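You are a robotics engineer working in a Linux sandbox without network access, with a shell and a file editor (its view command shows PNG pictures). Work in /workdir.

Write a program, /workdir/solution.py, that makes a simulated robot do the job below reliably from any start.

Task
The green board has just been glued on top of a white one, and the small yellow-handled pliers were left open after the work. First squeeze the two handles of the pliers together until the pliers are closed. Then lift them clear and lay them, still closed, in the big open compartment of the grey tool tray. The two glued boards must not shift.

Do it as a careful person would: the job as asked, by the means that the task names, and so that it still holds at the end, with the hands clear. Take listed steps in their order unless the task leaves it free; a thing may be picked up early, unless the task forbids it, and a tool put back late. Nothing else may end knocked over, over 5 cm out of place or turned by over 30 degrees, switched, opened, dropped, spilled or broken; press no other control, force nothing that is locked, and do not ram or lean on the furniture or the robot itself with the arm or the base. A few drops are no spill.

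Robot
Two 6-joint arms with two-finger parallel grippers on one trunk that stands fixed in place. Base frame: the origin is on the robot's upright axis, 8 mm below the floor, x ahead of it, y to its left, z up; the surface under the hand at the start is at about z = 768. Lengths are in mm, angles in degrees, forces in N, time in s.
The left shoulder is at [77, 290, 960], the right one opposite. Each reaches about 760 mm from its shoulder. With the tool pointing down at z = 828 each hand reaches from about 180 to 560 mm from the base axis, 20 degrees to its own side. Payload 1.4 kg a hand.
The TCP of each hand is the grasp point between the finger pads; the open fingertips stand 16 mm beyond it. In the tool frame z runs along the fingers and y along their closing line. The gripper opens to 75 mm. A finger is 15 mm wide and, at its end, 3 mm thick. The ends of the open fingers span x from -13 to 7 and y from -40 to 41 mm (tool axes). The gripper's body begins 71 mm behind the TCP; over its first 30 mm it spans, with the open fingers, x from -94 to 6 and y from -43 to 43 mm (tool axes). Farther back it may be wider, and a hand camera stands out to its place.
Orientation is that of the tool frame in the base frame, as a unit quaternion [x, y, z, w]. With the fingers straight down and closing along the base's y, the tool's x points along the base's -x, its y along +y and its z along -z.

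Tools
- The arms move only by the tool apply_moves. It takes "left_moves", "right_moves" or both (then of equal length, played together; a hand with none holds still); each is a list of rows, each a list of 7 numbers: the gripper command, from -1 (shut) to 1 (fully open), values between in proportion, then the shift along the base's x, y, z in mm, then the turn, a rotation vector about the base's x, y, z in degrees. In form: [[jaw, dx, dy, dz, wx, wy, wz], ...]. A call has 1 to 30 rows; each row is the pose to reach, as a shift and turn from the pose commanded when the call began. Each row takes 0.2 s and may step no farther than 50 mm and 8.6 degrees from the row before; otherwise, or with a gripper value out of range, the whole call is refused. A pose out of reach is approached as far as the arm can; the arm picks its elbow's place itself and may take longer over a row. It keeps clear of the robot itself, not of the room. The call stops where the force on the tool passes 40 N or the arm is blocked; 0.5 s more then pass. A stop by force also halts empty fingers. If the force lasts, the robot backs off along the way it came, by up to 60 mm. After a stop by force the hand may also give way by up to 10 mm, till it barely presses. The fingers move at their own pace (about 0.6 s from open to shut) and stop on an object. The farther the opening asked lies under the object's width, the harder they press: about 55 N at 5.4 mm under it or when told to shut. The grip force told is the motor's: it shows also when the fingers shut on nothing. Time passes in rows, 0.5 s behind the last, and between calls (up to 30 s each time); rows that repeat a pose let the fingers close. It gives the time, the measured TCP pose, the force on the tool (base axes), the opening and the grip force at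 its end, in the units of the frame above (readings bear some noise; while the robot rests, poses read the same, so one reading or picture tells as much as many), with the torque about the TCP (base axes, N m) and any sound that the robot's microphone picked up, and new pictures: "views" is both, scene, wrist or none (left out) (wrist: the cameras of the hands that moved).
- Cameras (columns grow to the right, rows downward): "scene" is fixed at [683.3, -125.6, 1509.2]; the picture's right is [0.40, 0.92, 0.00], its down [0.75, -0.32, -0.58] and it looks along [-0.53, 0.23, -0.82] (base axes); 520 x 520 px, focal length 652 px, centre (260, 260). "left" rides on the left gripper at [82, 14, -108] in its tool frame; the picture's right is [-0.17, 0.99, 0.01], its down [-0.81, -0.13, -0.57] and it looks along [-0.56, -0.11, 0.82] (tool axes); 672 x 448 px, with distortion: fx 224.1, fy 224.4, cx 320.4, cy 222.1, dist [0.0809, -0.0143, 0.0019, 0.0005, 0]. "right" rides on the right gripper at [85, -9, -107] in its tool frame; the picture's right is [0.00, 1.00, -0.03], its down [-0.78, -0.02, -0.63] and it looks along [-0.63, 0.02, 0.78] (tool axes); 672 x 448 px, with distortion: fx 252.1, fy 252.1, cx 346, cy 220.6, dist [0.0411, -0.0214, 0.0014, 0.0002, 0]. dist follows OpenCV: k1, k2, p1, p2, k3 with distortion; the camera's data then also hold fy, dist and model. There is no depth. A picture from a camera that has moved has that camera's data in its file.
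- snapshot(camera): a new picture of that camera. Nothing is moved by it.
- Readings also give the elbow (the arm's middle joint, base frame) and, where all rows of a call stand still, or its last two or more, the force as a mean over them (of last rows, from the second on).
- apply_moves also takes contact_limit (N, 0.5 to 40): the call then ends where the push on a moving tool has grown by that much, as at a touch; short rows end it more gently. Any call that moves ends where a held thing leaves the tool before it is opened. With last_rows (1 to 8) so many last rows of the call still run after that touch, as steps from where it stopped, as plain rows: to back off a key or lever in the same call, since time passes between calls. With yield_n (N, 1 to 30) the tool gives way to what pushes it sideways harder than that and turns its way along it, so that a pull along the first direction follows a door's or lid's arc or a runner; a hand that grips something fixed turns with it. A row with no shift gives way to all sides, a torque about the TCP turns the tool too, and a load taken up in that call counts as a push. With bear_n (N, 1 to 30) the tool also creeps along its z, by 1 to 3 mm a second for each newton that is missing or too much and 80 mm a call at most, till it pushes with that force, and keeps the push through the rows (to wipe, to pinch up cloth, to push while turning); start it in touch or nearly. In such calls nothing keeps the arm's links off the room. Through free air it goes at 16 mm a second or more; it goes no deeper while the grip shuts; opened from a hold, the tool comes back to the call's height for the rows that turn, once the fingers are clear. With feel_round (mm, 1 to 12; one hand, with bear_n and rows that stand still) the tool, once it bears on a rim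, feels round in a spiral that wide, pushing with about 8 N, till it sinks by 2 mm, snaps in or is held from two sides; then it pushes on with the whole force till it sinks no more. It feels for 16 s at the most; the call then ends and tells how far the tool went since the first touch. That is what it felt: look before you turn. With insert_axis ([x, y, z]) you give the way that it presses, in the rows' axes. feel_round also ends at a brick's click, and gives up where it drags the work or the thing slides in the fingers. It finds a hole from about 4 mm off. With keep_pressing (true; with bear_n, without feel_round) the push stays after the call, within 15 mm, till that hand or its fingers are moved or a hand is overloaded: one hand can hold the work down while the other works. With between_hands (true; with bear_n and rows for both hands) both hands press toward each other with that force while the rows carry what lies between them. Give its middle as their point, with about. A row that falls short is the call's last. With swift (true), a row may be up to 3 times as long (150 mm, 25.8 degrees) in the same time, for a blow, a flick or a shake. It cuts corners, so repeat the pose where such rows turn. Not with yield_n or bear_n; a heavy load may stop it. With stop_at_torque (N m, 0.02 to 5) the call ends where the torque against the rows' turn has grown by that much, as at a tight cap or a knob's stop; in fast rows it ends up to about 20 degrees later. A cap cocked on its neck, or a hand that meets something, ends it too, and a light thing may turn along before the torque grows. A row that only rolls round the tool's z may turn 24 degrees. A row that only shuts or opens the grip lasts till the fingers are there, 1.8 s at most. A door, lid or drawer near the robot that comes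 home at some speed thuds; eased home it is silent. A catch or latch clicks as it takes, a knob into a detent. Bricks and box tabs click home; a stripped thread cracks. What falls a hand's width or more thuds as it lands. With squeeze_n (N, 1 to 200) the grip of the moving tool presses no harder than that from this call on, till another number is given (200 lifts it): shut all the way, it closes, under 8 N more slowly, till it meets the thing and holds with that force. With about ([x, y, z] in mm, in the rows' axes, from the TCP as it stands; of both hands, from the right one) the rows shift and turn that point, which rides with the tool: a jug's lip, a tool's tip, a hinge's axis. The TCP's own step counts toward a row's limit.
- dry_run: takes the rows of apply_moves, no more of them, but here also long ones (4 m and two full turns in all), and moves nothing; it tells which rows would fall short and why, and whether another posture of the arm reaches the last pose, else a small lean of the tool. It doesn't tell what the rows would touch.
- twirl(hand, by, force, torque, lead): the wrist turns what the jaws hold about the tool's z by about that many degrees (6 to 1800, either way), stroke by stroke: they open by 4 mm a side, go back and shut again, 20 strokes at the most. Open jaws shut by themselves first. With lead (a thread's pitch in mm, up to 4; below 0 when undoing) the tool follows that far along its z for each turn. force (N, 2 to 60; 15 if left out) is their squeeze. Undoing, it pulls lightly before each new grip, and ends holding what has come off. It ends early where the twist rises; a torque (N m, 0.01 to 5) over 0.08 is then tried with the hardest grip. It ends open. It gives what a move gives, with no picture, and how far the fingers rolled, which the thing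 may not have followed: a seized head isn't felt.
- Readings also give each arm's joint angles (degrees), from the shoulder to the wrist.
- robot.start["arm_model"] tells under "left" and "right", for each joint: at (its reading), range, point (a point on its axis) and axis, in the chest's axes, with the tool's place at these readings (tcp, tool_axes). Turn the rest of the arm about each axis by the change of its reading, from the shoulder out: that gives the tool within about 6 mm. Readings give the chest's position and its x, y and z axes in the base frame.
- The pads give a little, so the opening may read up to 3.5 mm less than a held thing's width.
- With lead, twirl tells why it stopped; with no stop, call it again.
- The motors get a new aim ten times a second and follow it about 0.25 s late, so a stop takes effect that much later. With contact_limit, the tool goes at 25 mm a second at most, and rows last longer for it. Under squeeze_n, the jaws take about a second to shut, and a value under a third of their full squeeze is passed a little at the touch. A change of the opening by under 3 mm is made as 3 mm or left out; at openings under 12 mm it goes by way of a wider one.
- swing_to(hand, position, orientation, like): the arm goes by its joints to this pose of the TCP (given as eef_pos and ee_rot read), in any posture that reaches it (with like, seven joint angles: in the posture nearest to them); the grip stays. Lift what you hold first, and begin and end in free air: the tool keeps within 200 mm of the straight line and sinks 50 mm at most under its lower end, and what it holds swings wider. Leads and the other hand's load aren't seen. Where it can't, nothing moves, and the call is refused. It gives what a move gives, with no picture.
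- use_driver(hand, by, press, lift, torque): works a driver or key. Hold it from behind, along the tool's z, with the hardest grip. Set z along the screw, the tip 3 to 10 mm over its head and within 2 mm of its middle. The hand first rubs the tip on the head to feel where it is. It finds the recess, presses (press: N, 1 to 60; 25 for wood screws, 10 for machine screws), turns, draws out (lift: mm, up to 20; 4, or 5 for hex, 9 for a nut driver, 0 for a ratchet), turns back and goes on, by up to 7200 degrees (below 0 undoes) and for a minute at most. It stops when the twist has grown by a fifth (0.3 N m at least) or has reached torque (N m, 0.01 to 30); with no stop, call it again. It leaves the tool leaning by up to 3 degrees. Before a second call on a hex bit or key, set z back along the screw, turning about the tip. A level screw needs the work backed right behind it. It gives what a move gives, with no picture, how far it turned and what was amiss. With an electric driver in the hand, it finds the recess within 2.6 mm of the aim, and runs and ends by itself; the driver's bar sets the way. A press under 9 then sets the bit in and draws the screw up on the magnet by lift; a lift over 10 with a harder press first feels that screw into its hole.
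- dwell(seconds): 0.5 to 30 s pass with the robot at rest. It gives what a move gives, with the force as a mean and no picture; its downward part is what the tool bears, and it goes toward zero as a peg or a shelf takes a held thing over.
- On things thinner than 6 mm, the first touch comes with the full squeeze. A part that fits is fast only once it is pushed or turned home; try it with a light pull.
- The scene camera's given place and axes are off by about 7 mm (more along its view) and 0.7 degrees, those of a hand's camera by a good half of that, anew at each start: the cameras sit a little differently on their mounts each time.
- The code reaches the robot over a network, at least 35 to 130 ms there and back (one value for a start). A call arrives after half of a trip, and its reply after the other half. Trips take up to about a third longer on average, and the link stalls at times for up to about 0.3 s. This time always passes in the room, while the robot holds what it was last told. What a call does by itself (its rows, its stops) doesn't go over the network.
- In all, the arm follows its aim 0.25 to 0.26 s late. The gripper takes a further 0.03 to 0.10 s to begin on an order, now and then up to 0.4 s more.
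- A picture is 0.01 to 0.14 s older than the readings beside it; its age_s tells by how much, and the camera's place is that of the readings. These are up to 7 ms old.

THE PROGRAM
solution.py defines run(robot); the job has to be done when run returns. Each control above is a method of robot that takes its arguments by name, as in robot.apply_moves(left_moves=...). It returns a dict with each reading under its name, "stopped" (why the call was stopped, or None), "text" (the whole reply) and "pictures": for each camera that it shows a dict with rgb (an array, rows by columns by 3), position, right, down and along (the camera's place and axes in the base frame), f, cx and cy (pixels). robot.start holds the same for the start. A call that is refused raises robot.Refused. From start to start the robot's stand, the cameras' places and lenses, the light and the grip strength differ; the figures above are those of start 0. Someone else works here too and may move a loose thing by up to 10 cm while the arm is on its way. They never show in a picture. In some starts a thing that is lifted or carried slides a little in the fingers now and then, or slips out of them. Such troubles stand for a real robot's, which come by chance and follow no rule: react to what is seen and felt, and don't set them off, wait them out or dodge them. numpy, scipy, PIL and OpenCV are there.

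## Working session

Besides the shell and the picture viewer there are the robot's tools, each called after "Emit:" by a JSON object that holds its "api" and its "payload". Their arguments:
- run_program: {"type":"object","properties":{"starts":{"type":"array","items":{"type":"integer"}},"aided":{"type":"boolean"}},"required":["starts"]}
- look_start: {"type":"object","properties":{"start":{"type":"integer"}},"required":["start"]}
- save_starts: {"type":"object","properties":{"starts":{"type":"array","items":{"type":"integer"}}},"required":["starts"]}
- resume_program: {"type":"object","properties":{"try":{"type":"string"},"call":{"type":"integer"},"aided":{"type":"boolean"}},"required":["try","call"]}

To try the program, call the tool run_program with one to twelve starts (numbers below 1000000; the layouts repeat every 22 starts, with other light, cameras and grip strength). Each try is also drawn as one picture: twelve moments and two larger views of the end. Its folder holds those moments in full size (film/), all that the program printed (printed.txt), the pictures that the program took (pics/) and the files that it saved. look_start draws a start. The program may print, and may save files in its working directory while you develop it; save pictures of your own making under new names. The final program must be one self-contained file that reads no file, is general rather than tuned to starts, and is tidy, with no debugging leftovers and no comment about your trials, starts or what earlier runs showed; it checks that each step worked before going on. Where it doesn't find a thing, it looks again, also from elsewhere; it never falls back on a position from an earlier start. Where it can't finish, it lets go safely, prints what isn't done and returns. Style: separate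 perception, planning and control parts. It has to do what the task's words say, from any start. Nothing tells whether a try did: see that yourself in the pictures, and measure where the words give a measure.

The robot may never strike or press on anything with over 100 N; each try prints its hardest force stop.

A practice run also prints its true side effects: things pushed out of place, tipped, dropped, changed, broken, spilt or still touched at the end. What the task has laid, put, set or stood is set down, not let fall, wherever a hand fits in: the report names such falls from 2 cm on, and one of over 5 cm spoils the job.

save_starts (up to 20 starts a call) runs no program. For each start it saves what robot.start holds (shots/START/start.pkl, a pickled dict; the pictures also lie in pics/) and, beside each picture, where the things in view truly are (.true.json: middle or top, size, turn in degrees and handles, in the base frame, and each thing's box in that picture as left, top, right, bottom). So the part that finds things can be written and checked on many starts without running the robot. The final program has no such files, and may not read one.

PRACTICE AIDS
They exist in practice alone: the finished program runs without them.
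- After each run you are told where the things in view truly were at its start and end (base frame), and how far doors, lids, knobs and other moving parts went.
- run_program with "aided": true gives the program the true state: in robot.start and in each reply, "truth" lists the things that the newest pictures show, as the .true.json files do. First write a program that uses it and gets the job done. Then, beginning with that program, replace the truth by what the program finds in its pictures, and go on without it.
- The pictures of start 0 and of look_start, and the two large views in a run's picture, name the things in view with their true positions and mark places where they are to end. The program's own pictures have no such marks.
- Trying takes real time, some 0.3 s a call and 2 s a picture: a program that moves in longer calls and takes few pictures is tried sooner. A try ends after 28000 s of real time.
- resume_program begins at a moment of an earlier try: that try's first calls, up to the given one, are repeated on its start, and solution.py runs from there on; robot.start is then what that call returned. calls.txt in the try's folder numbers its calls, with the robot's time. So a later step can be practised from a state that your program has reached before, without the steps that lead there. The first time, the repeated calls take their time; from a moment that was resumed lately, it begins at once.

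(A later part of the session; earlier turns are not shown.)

```bash
cd /workdir && sed -n 520,980p solution.py
```

```text
        depth = np.min([radius - aside, along - bulge - HANDLE_FROM,
                        HANDLE_TO - along + np.abs(bulge)], axis=0)
        cover = cover + 0.5 + 0.5 * np.tanh(depth / sight.blur)
    return np.minimum(cover, 1)


@dataclass
class HandleSight:
    """What one picture shows of the handles: how yellow each ray round them is."""
    eye: np.ndarray
    rays: np.ndarray
    cover: np.ndarray
    blur: float

    def middle_at(self, z):
        ray = self.cover @ self.rays
        return self.eye + ray * (z - self.eye[2]) / ray[2]


def sight_handles(view, z):
    """The yellow handles, lying at about the height z, or None."""
    vivid = cv2.blur(view.yellow(dimness=0.6), (5, 5))
    pixels = np.argwhere(vivid > 0.08)[:, ::-1]
    spots = view.on_level(pixels, z)
    strengths = vivid[pixels[:, 1], pixels[:, 0]] * in_work_area(spots)
    if not strengths.any():
        return None
    eye, best = view.eye, strengths.argmax()
    pixel_size = np.linalg.norm(spots[best] - eye) / view.focal[0]

    yellow = view.yellow()
    smooth = cv2.blur(yellow, (3, 3))
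    ring = [transform(level_pose(spots[best], yaw), [60, 0, 0]) for yaw in range(0, 360, 20)]
    region = np.zeros(yellow.shape, np.uint8)
    region = cv2.fillPoly(region, [np.rint(view.pixels(ring)).astype(np.int32)], 1) > 0
    full, ground = smooth[pixels[best, 1], pixels[best, 0]], np.percentile(smooth[region], 75)
    patches = blobs(region & (smooth > 0.45 * full + 0.55 * ground), 20)
    if full - ground < 0.12 or not patches:
        return None
    core = np.zeros(yellow.shape, np.uint8)
    for patch in patches:
        if vivid[patch[:, 1], patch[:, 0]].max() > 0.6 * strengths[best]:
            core[patch[:, 1], patch[:, 0]] = 1
    near, wide = (cv2.dilate(core, np.ones((k, k))) > 0 for k in (7, 15))
    peak = np.maximum(cv2.dilate(smooth, np.ones((7, 7))) - ground, 0.6 * (full - ground))
    cover = np.clip(((yellow - ground) / peak - 0.3) / 0.5, 0, 1)
    return HandleSight(eye, view.rays(np.argwhere(wide)[:, ::-1]), (cover * near)[wide], pixel_size)


def between_fingers(sight, tool, opening):
    """The sight without the rays that the fingers block."""
    eye, rays = transform(inverse(tool), sight.eye), sight.rays @ tool[:3, :3]
    at_front = eye + rays * (TIP_FRONT + 1 - eye[0]) / np.minimum(rays[:, :1], -1e-3)
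    at_tips = eye + rays * (TIP_Z - eye[2]) / rays[:, 2:]
    aside = np.maximum(np.abs(at_front[:, 1]), np.abs(at_tips[:, 1]))
    clear = (at_front[:, 2] > TIP_Z) | (aside < opening / 2 - 0.5)
    return replace(sight, rays=sight.rays[clear], cover=sight.cover[clear])


def fit_pliers(sights, like, free=()):
    """The pliers that fit the sights best, or None if nothing fits.

    Place and heading are always measured. Of "spread", "size", "height" and "slope", those
    named in free are measured too, and the others are taken over from the pliers like.
    """
    kept = np.array([like.spread, 100 * like.size, like.along(HANDLE_MIDDLE)[2], like.slope])
    loose = np.isin(["spread", "size", "height", "slope"], free)

    def varied(values):
        x, y, yaw = values[:3]
        spread, percent, z, slope = np.where(loose, values[4:], kept)
        turn = Rotation.from_euler("ZY", [yaw, -slope], degrees=True)
        pose = make_pose([x, y, z], turn) @ make_pose([-HANDLE_MIDDLE * percent / 100, 0, 0])
        return Pliers(pose, percent / 100, abs(spread))

    def misses(values):
        pliers, radius = varied(values), values[3]          # blur makes handles look thicker
        return np.concatenate([handle_cover(pliers, s, radius) - s.cover for s in sights]
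                              + [(values[4:] - kept) / 50, [2 * (radius - HANDLE_RADIUS)]])

    if min(np.sum(s.cover) for s in sights) < 30:
        return None
    x, y, _ = sights[0].middle_at(kept[2])
    starts = sorted((np.r_[x, y, yaw, HANDLE_RADIUS, spread, kept[1:]] for yaw in range(0, 360, 15)
                     for spread in ((SHUT_SPREAD, OPEN_SPREAD) if loose[0] else kept[:1])),
                    key=lambda values: np.sum(misses(values) ** 2))
    starts = [start + turn * np.eye(8)[2] for start in starts[:2] for turn in (0, 180)]
    best = min((least_squares(misses, start, ftol=1e-4, max_nfev=30) for start in starts),
               key=lambda fit: fit.cost)
    pliers = varied(best.x)
    fits = 2 * best.cost < 0.2 * sum(np.sum(s.cover ** 2) for s in sights)
    return pliers if fits and 0.75 < pliers.size < 1.3 else None


def crossing_height(first, second):
    """The height at which two sights of the handles come closest to each other."""
    gap = first.middle_at(0) - second.middle_at(0)
    change = first.middle_at(1) - second.middle_at(1) - gap
    return -(gap @ change) / (change @ change)


# ===================================================================== planning

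TIP_CLEARANCE = 2.0             # the fingers' least distance from the green board's top
BOARD_MARGIN = 4.0              # and from its sides
GRIP_DISTANCES = (BALANCE_POINT, 27, 36, 44, 52)        # from the pivot, the best first
NOSE_GRIP = -22
DEEPEST_GRIP = 8.0              # of the fingertips below the handles' axis
STEEPEST_HAND = 18.0            # how far the hand tilts to follow the pliers
SQUEEZE_FORCE, HOLD_FORCE = 50.0, 5.0
LONGEST_PULL = 25.0
LIFT_HEIGHT = 50.0
CARRY_HEIGHT = 44.0             # of the held pliers' underside above the table
LOOK_HEIGHT = 95.0              # of the fingertips above the table


@dataclass
class Bench:
    """What is known of the work place."""
    table_z: float = ROUGH_TABLE_Z
    board: np.ndarray = None
    tray: Tray = None
    screwdriver: np.ndarray = None

    def board_distance(self, points):
        return box_distance(transform(inverse(self.board), points), 0, BOARD_HALF)

    def tray_distance(self, points):
        return box_distance(self.tray.from_base(points), 0, RIM_HALF + RIM_WIDTH / 2)

    def screwdriver_distance(self, spots):
        """Distance of points in the tray's frame from the screwdriver's side."""
        if self.screwdriver is None:
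            return np.full(spots.shape[:-1], np.inf)
        distances = np.linalg.norm(spots[..., None, :2] - self.screwdriver, axis=-1)
        return distances.min(axis=-1) - SCREWDRIVER_RADIUS

    def room_in_bay(self, spots):
        """How much room points in the tray's frame have in the big compartment."""
        return np.minimum(-box_distance(spots, BAY_MIDDLE, BAY_HALF),
                          self.screwdriver_distance(spots))

    def surface(self, points, margin=0.0):
        """The height of the highest thing within the margin of each point."""
        spots, inner_margin = self.tray.from_base(points), max(margin, 0)
        in_tray = np.select([self.room_in_bay(spots) > inner_margin,
                             box_distance(spots, BAY_MIDDLE, BAY_HALF) < -inner_margin,
                             box_distance(spots, PLATE_MIDDLE, PLATE_HALF) < -inner_margin],
                            [FLOOR_Z, FLOOR_Z + 2 * SCREWDRIVER_RADIUS, 0.0], RIM_Z)
        return np.select(
            [self.tray_distance(points) < margin, self.board_distance(points) < margin],
            [self.tray.pose[2, 3] + in_tray * self.tray.size, self.board[2, 3]], self.table_z)

    def finger_limit(self, points, margin=0.0):
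        """How low a finger may go at each point. It may touch anything but the glued boards."""
        over_board = np.where(self.board_distance(points) < BOARD_MARGIN,
                              self.board[2, 3] + TIP_CLEARANCE, -np.inf)
        return np.maximum(self.surface(points, margin), over_board)

    def room_under(self, points, margin):
        return np.min(points[:, 2] - self.finger_limit(points, margin))


class Reach:
    """Tells from the arm's model which poses, as the arm reads them, it reaches with ease."""

    JOINT_MARGINS = np.array([3, 3, 0, 24, 2, 3, 6])        # the elbow stays well bent
    GRIPPER_CORNERS = np.array(list(product((-94, 6), (-62, 62), [-71])))
    DECK_FRONT, DECK_TOP = 172.0, 900.0                     # the robot's own deck, with a margin

    def __init__(self, model, chest):
        self.start = np.array(model["at"], float)
        self.limits = np.array(model["range"], float).T + np.outer([1, -1], self.JOINT_MARGINS)
        self.points = transform(chest, model["point"])
        self.axes = np.array(model["axis"]) @ chest[:3, :3].T
        self.tool = chest @ make_pose(model["tcp"],
                                      Rotation.from_matrix(np.transpose(model["tool_axes"])))

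    def _forward(self, angles):
        turns = Rotation.from_rotvec(self.axes * (angles - self.start)[:, None], degrees=True)
        chain, points, axes = np.eye(4), [], []
        for turn, point, axis in zip(turns.as_matrix(), self.points, self.axes):
            points.append(transform(chain, point))
            axes.append(chain[:3, :3] @ axis)
            joint = np.eye(4)
            joint[:3, :3], joint[:3, 3] = turn, point - turn @ point
            chain = chain @ joint
        pose = chain @ self.tool
        return pose, np.c_[np.radians(np.cross(axes, pose[:3, 3] - points)), axes].T

    def reaches(self, pose):
        x, _, z = transform(pose, self.GRIPPER_CORNERS).T
        if np.any((x < self.DECK_FRONT) & (z < self.DECK_TOP)):
            return False
        angles = self.start
        for _ in range(20):
            now, jacobian = self._forward(angles)
            miss = step_between(now, pose)
            if np.abs(miss).max() < 0.1:
                angles = (angles + 180) % 360 - 180
                return np.all((self.limits[0] - 1e-6 <= angles) & (angles <= self.limits[1] + 1e-6))
            change = np.linalg.lstsq(jacobian, miss, rcond=None)[0]
            angles = angles + change / max(1.0, np.abs(change).max() / 25)
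        return False

    def bearing(self, point):
        """The direction from the shoulder to a point."""
        return direction_of(point[:2] - self.points[0, :2])

    def heading(self, pose):
        """The hand's heading, counted so that the wrist can turn straight between two of them."""
        bearing = self.bearing(pose[:3, 3])
        return bearing + (yaw_of(pose) - bearing) % 360 - 180

    def leaned(self, pose, error, most):
        """The pose leaned away from the shoulder just enough to be reached, or None."""
        across = level_pose([0, 0, 0], self.bearing(pose[:3, 3]))[:3, 1]
        for lean in np.arange(0, most + 0.1, 3):
            trial = stepped(pose, np.r_[0, 0, 0, -across * lean])
            if self.reaches(trial @ inverse(error)):
                return trial
        return None


def hand_pose(tips, heading):
    """The tool pointing down, its fingertips at a point, its camera looking along the heading."""
    return level_pose(tips, heading) @ step_pose([0, 0, TIP_END, 0, 180, 0])


def plan_looking(pliers, bench, arm, baseline):
    """Two hand poses from which the camera looks along the pliers, past the fingers."""
    middle = [*pliers.along(HANDLE_MIDDLE)[:2], bench.table_z + LOOK_HEIGHT]

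    def poses(heading):
        return [hand_pose(transform(level_pose(middle, heading), [-22, aside, 0]), heading)
                for aside in (-baseline / 2, baseline / 2)]

    pairs = sorted((poses(yaw_of(pliers.pose) + turn) for turn in (0, 180)),
                   key=lambda pair: abs(arm.turn_to(pair[0])))
    return next((pair for pair in pairs
                 if all(arm.reach.leaned(pose, arm.error, 24) is not None for pose in pair)),
                poses(arm.reach.bearing(middle)))


def finger_hull(opening):
    """Points round both fingers, in the tool frame."""
    return np.array([[x, side * (opening / 2 + y), TIP_END - h]
                     for h in range(0, 29, 4) for side in (-1, 1)
                     for y in (0, TIP_THICKNESS + FINGER_FLARE * h)
                     for x in (TIP_FRONT, TIP_BACK, TIP_BACK - FINGER_RAKE * h)])


def lowest_tip(tool, opening):
    return transform(tool, finger_hull(opening))[:, 2].min()


def settled(pliers, bench):
    """The pliers put exactly onto the surface under them, if they were seen lying flat on it."""
    ground = bench.surface(pliers.along(np.linspace(-5, HANDLE_MIDDLE, 6)))
    middle = pliers.along(HANDLE_MIDDLE)
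    z = ground.max() + PIVOT_HEIGHT * pliers.size
    if np.ptp(ground) > 1 or not -10 < middle[2] - z < 4 or abs(pliers.slope) > 6:
        return pliers
    return replace(pliers, pose=levelled(pliers.pose, z))


def is_put_away(pliers, bench):
    """Whether the pliers lie shut on the floor of the big compartment."""
    ends = bench.tray.from_base(pliers.along([-NOSE_LENGTH, HANDLE_TO]))
    return (pliers.shut and ends[:, 2].max() < FLOOR_Z + PIVOT_HEIGHT + 8
            and box_distance(ends, BAY_MIDDLE, BAY_HALF).max() < 0)


@dataclass
class Grip:
    """A place for the fingers at the pliers."""
    distance: float             # from the pivot, at size 1
    opening: float
    tool: np.ndarray            # the tool's pose in the pliers' frame

    @property
    def round_handles(self):
        return self.distance > HANDLE_FROM and self.opening > 0

    @property
    def holding_force(self):
        """Enough to keep the pliers level; a harder grip tends to roll the round handles over."""
        return min(HOLD_FORCE + 1.2 * abs(self.distance - BALANCE_POINT), SQUEEZE_FORCE)


def pose_at_pliers(pliers, arm, distance, turn, most_lean, roll=0.0):
    """The tool's pose with its fingertips level with the handles' axis, or None if out of reach.

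    turn is 0 with the camera over the nose, 180 with it over the handles' ends.
    """
    slope = np.clip(pliers.slope, -STEEPEST_HAND, STEEPEST_HAND)
    line = make_pose(pliers.along(distance),
                     Rotation.from_euler("ZYX", [yaw_of(pliers.pose), -slope, roll], degrees=True))
    above = raised(line @ hand_pose([0, 0, 0], turn), LIFT_HEIGHT)
    pose = arm.reach.leaned(above, arm.error, most_lean)
    if pose is None:
        return None
    pose[:3, 3] += line[:3, 3] - transform(pose, [0, 0, TIP_END])
    return pose if arm.reach.reaches(pose @ inverse(arm.error)) else None


def plan_grip(pliers, bench, arm, handle_distances):
    """The best grip for which the arm reaches and the fingers have room, or None.

    Where a wall is too near the handles, the pliers are taken at the pivot or the nose.
    As a last resort a finger's flank may nudge the tray.
    """
    narrow = [0, NOSE_GRIP] if pliers.shut else [0]
    for distances, play, margin in ((handle_distances, 11, 4), (handle_distances, 6, 3),
                                    (handle_distances, 3.5, 0), (narrow, 3.5, 0),
                                    ([*handle_distances, *narrow], 3, -3.5)):
        for most_lean, turn, distance in product((0, 21), (0, 180), distances):
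            pose = pose_at_pliers(pliers, arm, distance, turn, most_lean)
            if pose is None:
                continue
            opening = pliers.width_at(distance + PAD_REACH) + 2 * play
            room = bench.room_under(transform(pose, finger_hull(opening)), margin)
            if room > 2:
                pose = raised(pose, -min(room, DEEPEST_GRIP))
                return Grip(distance, opening, inverse(pliers.pose) @ pose)
    return None


def roomier_place(pliers, bench):
    """The short level shift that takes the pliers away from walls."""
    pivot = pliers.along(0)
    shifts = np.array([[x, y, 0] for x, y in product(range(-110, 111, 2), repeat=2)])
    walls = KDTree(shifts[bench.finger_limit(pivot + shifts) > pivot[2] - 2])
    shifts = shifts[np.linalg.norm(shifts, axis=1) < LONGEST_PULL]
    parts, wanted = pliers.along([-NOSE_LENGTH, 0, 30, HANDLE_TO]) - pivot, [8, 20, 24, 20]
    lacking = np.max(wanted - walls.query(parts + shifts[:, None])[0], axis=1, initial=0)
    return shifts[np.argmin(lacking + 0.1 * np.linalg.norm(shifts, axis=1))]


def plan_pull(pliers, bench, arm):
    """A place for the shut fingertips and a shift that draws the pliers off a wall, or None."""
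    shift = roomier_place(pliers, bench)
    away = -np.sign(shift @ pliers.pose[:3, 1])
    for most_lean, distance, roll, turn in product((0, 27), (50, 36, 0), (0, 10, 20), (0, 180)):
        pose = pose_at_pliers(pliers, arm, distance, turn, most_lean, roll * away)
        if pose is None or not shift.any():
            continue
        pose = raised(pose, PIVOT_HEIGHT * pliers.size)
        if bench.room_under(transform(pose, finger_hull(0)), -2) > 0:
            return Grip(distance, 0.0, inverse(pliers.pose) @ raised(pose, 3)), shift
    return None


def plan_sidestep(held, bench, tool):
    """The level shift that keeps pliers beside the boards from brushing them in the lift."""
    beside = (underside(held, tool) < bench.board[2, 3] - 4
              and 0 < bench.board_distance(tool[:3, 3]) < 70)
    return np.r_[5 * beside * unit(tool[:2, 3] - bench.board[:2, 3]), 0, 0, 0, 0]


def plan_crossing(held, bench, arm):
    """Tool poses that lead from over the boards, low and lengthwise, to the big compartment.

    Pliers that fall on this way meet the edges crosswise, and so are less likely to tumble.
    """
    tool, tray = at_carry_height(held, bench, arm.pose), bench.tray
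    here, inner = tool[:3, 3], PLATE_HALF - 20
    if bench.board_distance(here) > 0:
        return []
    entry = np.clip(tray.from_base(here)[:2], PLATE_MIDDLE - inner, PLATE_MIDDLE + inner)
    to_entry, to_bay = ((tray.to_base([*spot, 0]) - here)[:2] for spot in (entry, BAY_MIDDLE))
    turn = (direction_of(to_entry) - yaw_of(tool @ held.pose) + 90) % 180 - 90
    poses = [arm.reach.leaned(stepped(tool, [*shift, 0, 0, 0, turn]), arm.error, 24)
             for shift in (0.2 * to_entry, to_entry, to_bay)]
    return [at_carry_height(held, bench, pose) for pose in poses if pose is not None]


def plan_laying(held, bench, arm):
    """The tool pose that lays the held pliers where the compartment has most room, or None.

    held gives the pliers in the tool frame.
    """
    tray = bench.tray
    middle = (HANDLE_TO - NOSE_LENGTH) / 2 * held.size
    half_width = held.width_at(HANDLE_TO) / 2
    body = [[x * held.size, y, 0] for x, y in ((-NOSE_LENGTH, 0), (HANDLE_TO, half_width),
                                               (HANDLE_TO, -half_width))]
    shape = np.r_[body, transform(inverse(held.pose), finger_hull(2 * half_width + 12))]
    places = np.array([[*(BAY_MIDDLE + shift), FLOOR_Z]
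                       for shift in product(np.arange(-30, 31, 3), repeat=2)])
    best, best_score = None, -np.inf
    for yaw in range(0, 360, 10):
        turn = level_pose([0, 0, 0], yaw) @ make_pose([-middle, 0, PIVOT_HEIGHT * held.size])
        rooms = bench.room_in_bay(places[:, None] + transform(turn, shape) / tray.size).min(axis=1)
        place = make_pose(places[rooms.argmax()] * tray.size)
        upright = tray.pose @ place @ turn @ inverse(held.pose)
        score = rooms.max() - 0.02 * abs(arm.turn_to(upright))
        if rooms.max() < 2 or score < best_score:
            continue
        pose = arm.reach.leaned(upright, arm.error, 24)
        if pose is None:
            continue
        laid = replace(held, pose=pose @ held.pose)
        score -= 0.3 * np.linalg.norm(step_between(upright, pose)[3:]) + 0.8 * abs(laid.slope)
        if score > best_score:
            floor = tray.to_base([0, 0, FLOOR_Z])[2]
            best, best_score = raised(pose, floor - underside(held, pose)), score
    return best


def underside(held, tool):
    """The height of the lowest point of the held pliers or of the fingers."""
    pliers = replace(held, pose=tool @ held.pose)
    heights = pliers.along([-NOSE_LENGTH, 0, HANDLE_TO])[:, 2]
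    return min(np.min(heights - held.size * np.array([NOSE_RADIUS, PIVOT_HEIGHT, HANDLE_RADIUS])),
               lowest_tip(tool, held.width_at(HANDLE_MIDDLE)) - 1)


def at_carry_height(held, bench, tool):
    return raised(tool, bench.table_z + CARRY_HEIGHT - underside(held, tool))


# ====================================================================== control

FULL_OPENING, EMPTY_OPENING = 75.0, 0.5
TOUCH_LAG = 11.0                # the hand trails its aim by less than this in free air
DRAG_LAG = 25.0                 # and by less than this while it drags the pliers
ARM_PLAY = 16.0                 # the readings' error changes by less than this between two looks
ATTEMPTS = 10


class Setback(Exception):
    """A step didn't work; the job can go on with a fresh look."""


class Failure(Exception):
    """The job can't go on."""


class Arm:
    """One arm: the pose that it is told, the pose that it reads, and how wrong that reading is."""

    def __init__(self, robot, side):
        self.robot, self.side, self.reply = robot, side, robot.start
        chest = make_pose(robot.start["chest position"],
                          Rotation.from_matrix(np.transpose(robot.start["chest axes"])))
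        self.reach = Reach(robot.start["arm_model"][side], chest)
        self.aim = self.reading
        self.error = np.eye(4)
        self.asked_opening = FULL_OPENING
        self.free_lag = 0.0         # as last measured while sinking through the air

    @property
    def reading(self):
        return make_pose(self.reply[f"{self.side}_eef_pos"],
                         Rotation.from_quat(self.reply[f"{self.side}_ee_rot"]))

    @property
    def pose(self):
        return self.reading @ self.error
```

```bash
cd /workdir && sed -n 980,1400p solution.py
```

```text
    @property
    def opening(self):
        return self.reply[f"{self.side}_opening"]

    @property
    def lag(self):
        """How far the hand stays above the height that it is told."""
        return self.reading[2, 3] - self.aim[2, 3]

    @property
    def pull(self):
        """How far the place that it is told lies beside the hand."""
        return self.aim[:2, 3] - self.reading[:2, 3]

    def turn_to(self, pose):
        """The turn about the upright that leads to a pose the way the wrist allows."""
        return self.reach.heading(pose) - self.reach.heading(self.pose)

    def _play(self, aims, **options):
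        jaw = 2 * self.asked_opening / FULL_OPENING - 1
        for first in range(0, len(aims), 20):
            batch = aims[first:first + 20]
            rows = [[float(jaw), *step_between(self.aim, aim).tolist()] for aim in batch]
            self.reply = self.robot.apply_moves(**{f"{self.side}_moves": rows}, **options)
            if self.reply["stopped"] or "out of reach" in self.reply["text"]:
                self.aim = self.reading
                raise Setback(f"the arm stopped ({self.reply['stopped'] or 'out of reach'})")
            self.aim = batch[-1]

    def _glide(self, aims, pace):
        """Lead the aim through poses, by at most pace mm and 7 degrees a row."""
        rows = [self.aim]
        for aim in aims:
            start = rows[-1]
            step = step_between(start, aim)
            count = int(max(np.linalg.norm(step[:3]) / pace, np.linalg.norm(step[3:]) / 7)) + 1
            rows += [stepped(start, step * k / count) for k in range(1, count + 1)]
        self._play(rows[1:])

    def travel(self, goal, pace=25.0):
        """Go straight to a pose, turning as the wrist allows and leaning where reach needs it."""
        start = self.pose
        swing = self.turn_to(goal)
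        rest = step_between(start, stepped(goal, [0, 0, 0, 0, 0, -swing]))
        count = int(max(np.linalg.norm(rest[:3]) / 60, abs(swing) / 27)) + 1
        aims = []
        for part in np.arange(1, count + 1) / count:
            pose = stepped(stepped(start, rest * part), [0, 0, 0, 0, 0, swing * part])
            pose = self.reach.leaned(pose, self.error, 45)
            if pose is None:
                raise Setback("a place is out of the arm's reach")
            aims.append(pose @ inverse(self.error))
        self._glide(aims, pace)

    def shift(self, step, pace=8.0):
        """Add a shift and a turn to the aim, so that the arm's present lag is allowed for."""
        self._glide([stepped(self.aim, step)], pace)

    def lower(self, depth, least_step, aside=(0, 0)):
        """Sink in ever smaller steps, steering by the readings; tell whether a touch ended it."""
        goal = self.reading[:3, 3] + [*aside, -depth]
        touch_lag = max(self.lag + 4, self.free_lag + 3, TOUCH_LAG)
        while (rest := self.reading[2, 3] - goal[2]) > least_step:
            if self.lag > touch_lag:
                return True
            miss = goal[:2] - self.reading[:2, 3]
            may_steer = rest > 3 and np.linalg.norm(self.pull) < TOUCH_LAG
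            astray = np.linalg.norm(miss) if may_steer else 0
            steer = unit(miss) * min(0.7 * astray, 2) if astray > 0.7 else (0, 0)
            sink = np.clip((rest - 1) / 2, least_step, 1 if astray > 2 else 3)
            self.shift([*steer, -sink, 0, 0, 0], pace=2)
        self.free_lag = self.lag
        return False

    def drag(self, shift):
        """Shift sideways against light friction, and leave no sideways pull on the joints."""
        goal = self.reading[:2, 3] + shift[:2]
        for _ in range(20):
            rest = goal - self.reading[:2, 3]
            if rest @ shift[:2] < 0 or np.linalg.norm(self.pull) > DRAG_LAG:
                break
            self.shift([*3 * unit(rest + 4 * unit(shift[:2])), 0, 0, 0, 0], pace=2)
        self.shift([*-self.pull, 0, 0, 0, 0])

    def ease(self, to_lag):
        """Take the downward pull off the joints, so that they don't slip while the jaws move."""
        self.shift([0, 0, max(self.lag - to_lag, 2.5), 0, 0, 0])

    def take_picture(self):
        """A picture from this hand, with fresh readings."""
        self._play([self.aim], views="wrist")
        return self.reply["pictures"][self.side]

    def set_opening(self, opening, force=SQUEEZE_FORCE):
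        self.asked_opening = min(opening, FULL_OPENING)
        self._play([self.aim] * 3, squeeze_n=float(force))


class Job:
    def __init__(self, robot):
        self.robot = robot
        self.arm = Arm(robot, "right")
        self.bench = Bench()
        self.mount = None           # the hand camera's pose in the tool frame
        self.mount_agreement = 0.7  # what a picture of the fingers has to beat to tell the mount
        self.held = None            # the pliers in the tool frame, while they are held
        self.held_width = None
        self.setbacks = 0

    # ------------------------------------------------------------------ looking

    def scene_view(self):
        return View(self.robot.snapshot(camera="scene")["pictures"]["scene"], SCENE_TILT_DOUBT)

    def note_mount(self, view):
        """Measure how the camera sits on the hand, unless a clear picture has told that already."""
        if self.mount_agreement < 0.9 and self.arm.opening > FULL_OPENING - 5:
            tool, agreement = find_fingers(view, self.arm.reading, self.arm.opening)
            if agreement > self.mount_agreement:
                self.mount, self.mount_agreement = inverse(tool) @ view.pose, agreement

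    def hand_view(self):
        """A picture from the hand, with the camera's pose as well as it is known."""
        arm = self.arm
        view = View(arm.take_picture(), HAND_TILT_DOUBT)
        self.note_mount(view)
        mount = inverse(arm.reading) @ view.pose if self.mount is None else self.mount
        view.pose = arm.pose @ mount
        return view

    def note_tray(self, view, tray):
        bench = self.bench
        bench.tray = tray.stood_on(bench.table_z, view.eye)
        line = find_screwdriver(view, bench.tray)
        bench.screwdriver = bench.screwdriver if line is None else line

    def place_hand(self, view, seen, known):
        """Correct the hand and its view so that a thing is seen where it is known to be.

        If the thing was moved, only its height and tilt count. Gives the correction.
        """
        moved = levelled(seen, known[2, 3])
        change = np.abs(step_between(known, moved))
        was_moved = change[:2].max() > ARM_PLAY or change[5] > 3
        correction = (moved if was_moved else known) @ inverse(seen)
        self.arm.error = inverse(self.arm.reading) @ correction @ self.arm.pose
        view.pose = correction @ view.pose
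        return correction

    def look(self):
        """Take a picture from the hand and place the hand by the tray or, next to it, the board.

        Gives the view and whether that worked.
        """
        bench, view = self.bench, self.hand_view()
        board = find_board(view, bench.table_z, bench.board)
        tray = find_tray(view, bench.table_z, bench.tray.size)
        board_shows = board is not None and (not tray or share_table(board, tray))
        by_board = board_shows and bench.board_distance(self.arm.pose[:3, 3]) < (15 if tray else 80)
        if by_board:
            correction = self.place_hand(view, board, bench.board)
        elif tray:
            correction = self.place_hand(view, tray.pose, bench.tray.pose)
        else:
            return view, False
        if board_shows:
            bench.board = levelled(correction @ board, bench.board[2, 3])
        if tray:
            self.note_tray(view, replace(tray, pose=correction @ tray.pose))
        return view, True

    def look_from(self, pose, pace):
        """Go to a pose and look; if no landmark shows there, go on toward the tray's bit holes."""
        way = (self.bench.tray.to_base(HOLES.mean(axis=0)) - pose[:3, 3])[:2]
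        for distance, height in ((0, 0), (45, 0), (90, 50)):
            self.arm.travel(stepped(pose, np.r_[unit(way) * distance, height, 0, 0, 0]), pace)
            view, placed = self.look()
            if placed:
                break
        return view, placed

    def search_views(self):
        """Ever new views of the table, from the scene camera and the hand in several places."""
        yield self.scene_view()
        for spot in ([330, -180], [340, -40], [320, 90], [430, -130], [330, -330]):
            self.rise(LOOK_HEIGHT + 30)
            tips = np.r_[spot, self.bench.table_z + LOOK_HEIGHT + 30]
            self.arm.travel(hand_pose(tips, self.arm.reach.bearing(tips) - 30))
            yield self.hand_view()
            yield self.scene_view()

    def survey(self):
        """Find the boards, which tell the table's height, and the tray."""
        bench = self.bench
        for view in self.search_views():
            board = find_board(view, bench.table_z, None)
            if board is not None:
                bench.board = levelled(board, board[2, 3])
                bench.table_z = board[2, 3] - STACK_HEIGHT
                view.pose = bench.board @ inverse(board) @ view.pose
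                if tray := find_tray(view, bench.table_z, 1.0):
                    return self.note_tray(view, tray)
        raise Failure("the boards or the tray can't be found")

    def spot_pliers(self, view):
        """The pliers as one view shows them, taken to lie on what is under them, or None."""
        z = self.bench.table_z + STACK_HEIGHT + PIVOT_HEIGHT
        sight = sight_handles(view, z)
        if sight is None:
            return None
        z = float(self.bench.surface(sight.middle_at(z))) + PIVOT_HEIGHT
        like = Pliers(make_pose(sight.middle_at(z) - [HANDLE_MIDDLE, 0, 0]), 1.0, OPEN_SPREAD)
        return fit_pliers([sight], like, ["spread", "size"]) or like

    def measure_pliers(self, rough):
        """The pliers as two pictures from close by show them, or None."""
        arm, bench = self.arm, self.bench
        middle = rough.along(HANDLE_MIDDLE)
        sights = []
        for pose in plan_looking(rough, bench, arm, baseline=(70, 50, 90)[self.setbacks % 3]):
            view, _ = self.look_from(pose, pace=25)
            sights.append(sight_handles(view, middle[2]))
        if not all(sights) or self.mount is None:
            return None
        like = replace(rough, pose=make_pose(UP * crossing_height(*sights)))
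        pliers = fit_pliers(sights, like, ["spread", "size", "height", "slope"])
        if pliers is None or not -3 < pliers.along(HANDLE_MIDDLE)[2] - bench.table_z < 70:
            return None
        return settled(pliers, bench)

    def find_pliers(self):
        """Search for the pliers from ever new places till they can be measured."""
        for view in chain([self.hand_view()], self.search_views()):
            rough = self.spot_pliers(view)
            if rough and (pliers := self.measure_pliers(rough)):
                if np.abs(step_between(rough.pose, pliers.pose)).max() < 20:
                    return pliers
                return self.measure_pliers(pliers) or pliers    # a finger may have hidden a part
        raise Failure("the pliers can't be found")

    def pliers_at_fingers(self, view, like, free):
        """The pliers as a view from the hand shows them between the fingers, or None."""
        sight = sight_handles(view, like.along(HANDLE_MIDDLE)[2])
        return sight and fit_pliers([between_fingers(sight, self.arm.pose, self.arm.opening)],
                                    like, free)

    def check_held(self, view):
        """Make sure that the pliers are still in the fingers, and note it if they have slid."""
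        arm = self.arm
        if arm.opening < 0.6 * self.held_width:
            raise Setback("the pliers slipped")
        like = replace(self.held, pose=arm.pose @ self.held.pose)
        seen = self.pliers_at_fingers(view, like, ["slope"])
        if seen and 7 < np.abs(step_between(like.pose, seen.pose)).max() < 60:
            self.held = replace(seen, pose=inverse(arm.pose) @ seen.pose)

    # ------------------------------------------------------------------- acting

    def rise(self, height):
        """Go straight up till the fingertips are at least this high above the table."""
        missing = self.bench.table_z + height + TIP_END - self.arm.pose[2, 3]
        if missing > TOUCH_LAG:
            self.arm.travel(raised(self.arm.pose, missing), pace=12)

    def approach(self, pliers, grip):
        """Go down to the grip, looking after each stage; give the pliers as last seen."""
        arm, bench = self.arm, self.bench
        goal = pliers.pose @ grip.tool
        above = bench.table_z + STACK_HEIGHT + 45 - lowest_tip(goal, grip.opening)
        arm.asked_opening = grip.opening
        arm.travel(raised(goal, above + 20))
        arm.travel(raised(goal, above), pace=10)
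        touched = False
        for _ in range(12):
            view, _ = self.look()
            if grip.round_handles:              # elsewhere the fingers hide them
                seen = self.pliers_at_fingers(view, pliers, ["spread", "size"])
                if not seen or np.abs(step_between(pliers.pose, seen.pose)).max() > 8:
                    raise Setback("the pliers aren't where they were")
                pliers = seen
            goal = pliers.pose @ grip.tool
            miss = step_between(arm.pose, goal)
            tips = lowest_tip(arm.pose, grip.opening)
            height = tips - lowest_tip(goal, grip.opening)
            free = min(height, tips - bench.board[2, 3] - TIP_CLEARANCE) - 11
            lined_up = np.linalg.norm(miss[:2]) < 5 and np.abs(miss[3:]).max() < 3
            if free > 5:
                arm.shift(np.r_[miss[:2], -min(free, 25), miss[3:]], pace=5)
            elif lined_up and -0.9 < height < (3.5 if touched else 1.1):
                return pliers
            elif lined_up and height > 0 and not touched:
                touched = arm.lower(height, least_step=0.4, aside=miss[:2])
                arm.ease(to_lag=1.5)
            else:
                arm.shift([0, 0, 30 - free, 0, 0, 0])
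                touched = False
        raise Setback("the hand doesn't settle at the pliers")

    def pull_free(self, pliers):
        """Draw the pliers away from a wall, so that the fingers have room beside them."""
        plan = plan_pull(pliers, self.bench, self.arm)
        if plan is None:
            raise Setback("the fingers can't get at the handles")
        grip, shift = plan
        self.approach(pliers, grip)
        self.arm.lower(3 * HANDLE_RADIUS, least_step=1.0)
        self.arm.drag(shift)

    def squeeze(self, pliers, grip):
        """Shut the fingers on the pliers; if that is at the handles, make sure that they closed."""
        arm = self.arm
        pliers = self.approach(pliers, grip)
        closing = grip.round_handles and not pliers.shut
        if grip.round_handles:
            pliers = replace(pliers, spread=SHUT_SPREAD)
        arm.set_opening(0.0)
        excess = arm.opening + PAD_GIVE - pliers.width_at(grip.distance + PAD_REACH)
        if not -3 < excess < (1.3 if closing else 4) or arm.opening < EMPTY_OPENING:
            arm.set_opening(grip.opening)
            raise Setback("the pliers didn't close" if excess > 0 else "the grip missed the pliers")
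        arm.set_opening(0.0, grip.holding_force)
        self.held = replace(pliers, pose=inverse(arm.pose) @ pliers.pose)
        self.held_width = arm.opening

    def lift(self):
        arm = self.arm
        sidestep = plan_sidestep(self.held, self.bench, arm.pose)
        goal = raised(stepped(arm.pose, sidestep), LIFT_HEIGHT)
        if sidestep.any():
            arm.shift(sidestep)
        arm.travel(goal, pace=5)
        self.check_held(self.look()[0])

    def carry(self):
        """Take the pliers over the big compartment; give the tool pose that lays them there."""
        arm, bench = self.arm, self.bench
        for pose in plan_crossing(self.held, bench, arm):
            arm.travel(pose, pace=12)
        tray_in_place = False
        for _ in range(5):
            goal = plan_laying(self.held, bench, arm)
            if goal is None:
                raise Setback("the arm doesn't reach a free place in the compartment")
            aloft = at_carry_height(self.held, bench, goal)
            if tray_in_place:
                arm.travel(aloft, pace=10)
                return goal
            expected = bench.tray.pose
            view, placed = self.look_from(aloft, pace=15)
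            self.check_held(view)
            tray_in_place = placed and np.linalg.norm(step_between(expected, bench.tray.pose)) < 20
        raise Setback("the tray isn't where it was")

    def lay(self, goal):
        """Bring the pliers down to the compartment's floor and leave them there."""
        arm = self.arm
        for height in (25, 12):
            arm.shift(step_between(arm.pose, raised(goal, height)), pace=5)
        self.check_held(self.hand_view())
        self.set_down()

    def set_down(self):
        """Lower the held pliers till they rest on what is under them, and open the fingers."""
        arm, held, self.held = self.arm, self.held, None
        if held is None or arm.opening < EMPTY_OPENING:
            return
        try:
            arm.lower(underside(held, arm.pose) - self.bench.table_z + 3, least_step=1.0)
            arm.ease(to_lag=-3)
        finally:
            arm.set_opening(arm.opening + 14)

    def perform(self):
        """Do the job; return only when a fresh look shows that it is done."""
        self.note_mount(View(self.robot.start["pictures"]["right"], HAND_TILT_DOUBT))
        left = Arm(self.robot, "left")
        left.travel(hand_pose([270, 370, left.pose[2, 3]], 0), pace=35)
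        self.survey()
        laid = False
        for _ in range(ATTEMPTS):
            try:
                self.rise(LOOK_HEIGHT)
                self.arm.set_opening(FULL_OPENING)
                pliers = self.find_pliers()
                grip = plan_grip(pliers, self.bench, self.arm,
                                 np.roll(GRIP_DISTANCES, -(self.setbacks // 2)))
                if is_put_away(pliers, self.bench) and (laid or grip is None):
                    return
                laid = False
                if grip is None:
                    self.pull_free(pliers)
                    continue
                self.squeeze(pliers, grip)
                self.lift()
                self.lay(self.carry())
                laid = True
            except Setback as setback:
                print(f"Trying again: {setback}.")
                self.setbacks += 1
                with suppress(Setback):
                    self.set_down()
        raise Failure("too many attempts went wrong")

    def withdraw(self):
        """Leave the hand empty and clear of everything."""
        with suppress(Setback, self.robot.Refused):
            self.set_down()
        with suppress(Setback, self.robot.Refused):
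            self.rise(LOOK_HEIGHT + 40)


def run(robot):
    job = Job(robot)
    try:
        job.perform()
        print("Done: the pliers lie closed in the tray's big compartment.")
    except (Failure, Setback, robot.Refused) as reason:
        print(f"Not done: the pliers weren't seen lying closed in the tray; {reason}.")
    finally:
        job.withdraw()
```

```bash
cd /workdir && ls runs/039_start2208 runs/039_start2209; cat runs/039_start2208/printed.txt; echo ----; cat runs/039_start2209/printed.txt; echo ----; cat runs/039_start2210/printed.txt
```

```text
runs/039_start2208:
calls.txt
film
film.png
pics
printed.txt
solution.py

runs/039_start2209:
calls.txt
film
film.png
pics
printed.txt
solution.py
Done: the pliers lie closed in the tray's big compartment.
----
Trying again: the arm stopped (stopped in row 8 (right hand): the held thing left the tool; the commanded pose is now the measured one).
Trying again: the pliers aren't where they were.
Trying again: the arm stopped (stopped in row 11 (right hand): the held thing left the tool; the commanded pose is now the measured one).
Done: the pliers lie closed in the tray's big compartment.
----
Trying again: the arm stopped (stopped in row 11 (right hand): the held thing left the tool; the commanded pose is now the measured one).
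Trying again: the arm stopped (stopped in row 8 (right hand): the held thing left the tool; the commanded pose is now the measured one).
Done: the pliers lie closed in the tray's big compartment.
```

View /workdir/runs/039_start2208/film.png

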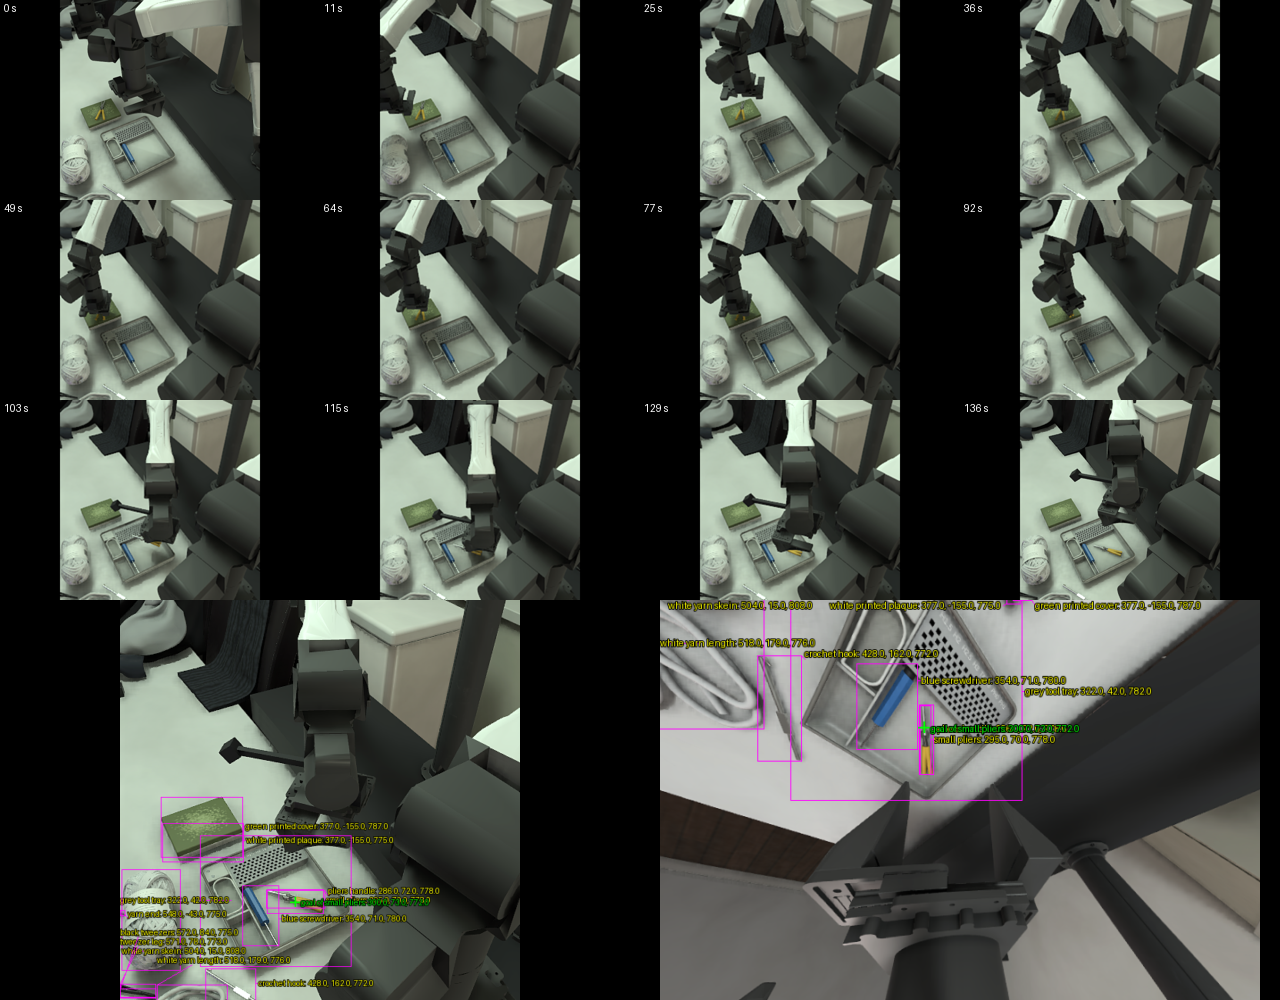

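```bash
cd /workdir && cut -c1-170 runs/039_start2208/calls.txt | head -100
```

```text
1 3.1 s apply_moves
2 3.2 s snapshot
3 6.4 s apply_moves
4 7.2 s apply_moves
5 11.1 s apply_moves
6 12.0 s apply_moves
7 15.6 s apply_moves
8 16.4 s apply_moves
9 20.3 s apply_moves
10 21.1 s apply_moves
11 24.6 s apply_moves
12 25.4 s apply_moves
13 29.2 s apply_moves
14 30.4 s apply_moves
15 31.2 s apply_moves
16 35.3 s apply_moves
17 36.2 s apply_moves
18 39.9 s apply_moves
19 40.7 s apply_moves
20 44.2 s apply_moves
21 45.2 s apply_moves
22 46.1 s apply_moves
23 46.9 s apply_moves
24 47.8 s apply_moves
25 48.6 s apply_moves
26 49.4 s apply_moves
27 50.3 s apply_moves
28 51.1 s apply_moves
29 51.9 s apply_moves
30 52.8 s apply_moves
31 53.6 s apply_moves
32 57.9 s apply_moves
33 58.8 s apply_moves
34 62.8 s apply_moves
35 63.7 s apply_moves
36 67.2 s apply_moves
37 68.0 s apply_moves
38 71.5 s apply_moves
39 72.6 s apply_moves
40 73.4 s apply_moves
41 74.2 s apply_moves
42 75.1 s apply_moves
43 75.9 s apply_moves
44 76.7 s apply_moves
45 77.6 s apply_moves
46 78.4 s apply_moves
47 82.8 s apply_moves
48 84.0 s apply_moves
49 86.8 s apply_moves
50 87.7 s apply_moves
51 91.8 s apply_moves
52 94.4 s apply_moves
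53 97.1 s apply_moves
54 102.2 s apply_moves
55 103.0 s apply_moves
56 109.2 s apply_moves
57 110.7 s apply_moves
58 112.1 s apply_moves
59 113.0 s apply_moves
60 114.3 s apply_moves
61 115.4 s apply_moves
62 116.4 s apply_moves
63 117.5 s apply_moves
64 118.5 s apply_moves
65 119.6 s apply_moves
66 120.6 s apply_moves
67 122.0 s apply_moves
68 124.3 s apply_moves
69 125.9 s apply_moves
70 126.8 s apply_moves
71 128.2 s apply_moves
72 129.0 s apply_moves
73 132.1 s apply_moves
74 133.0 s apply_moves
75 136.3 s apply_moves
```

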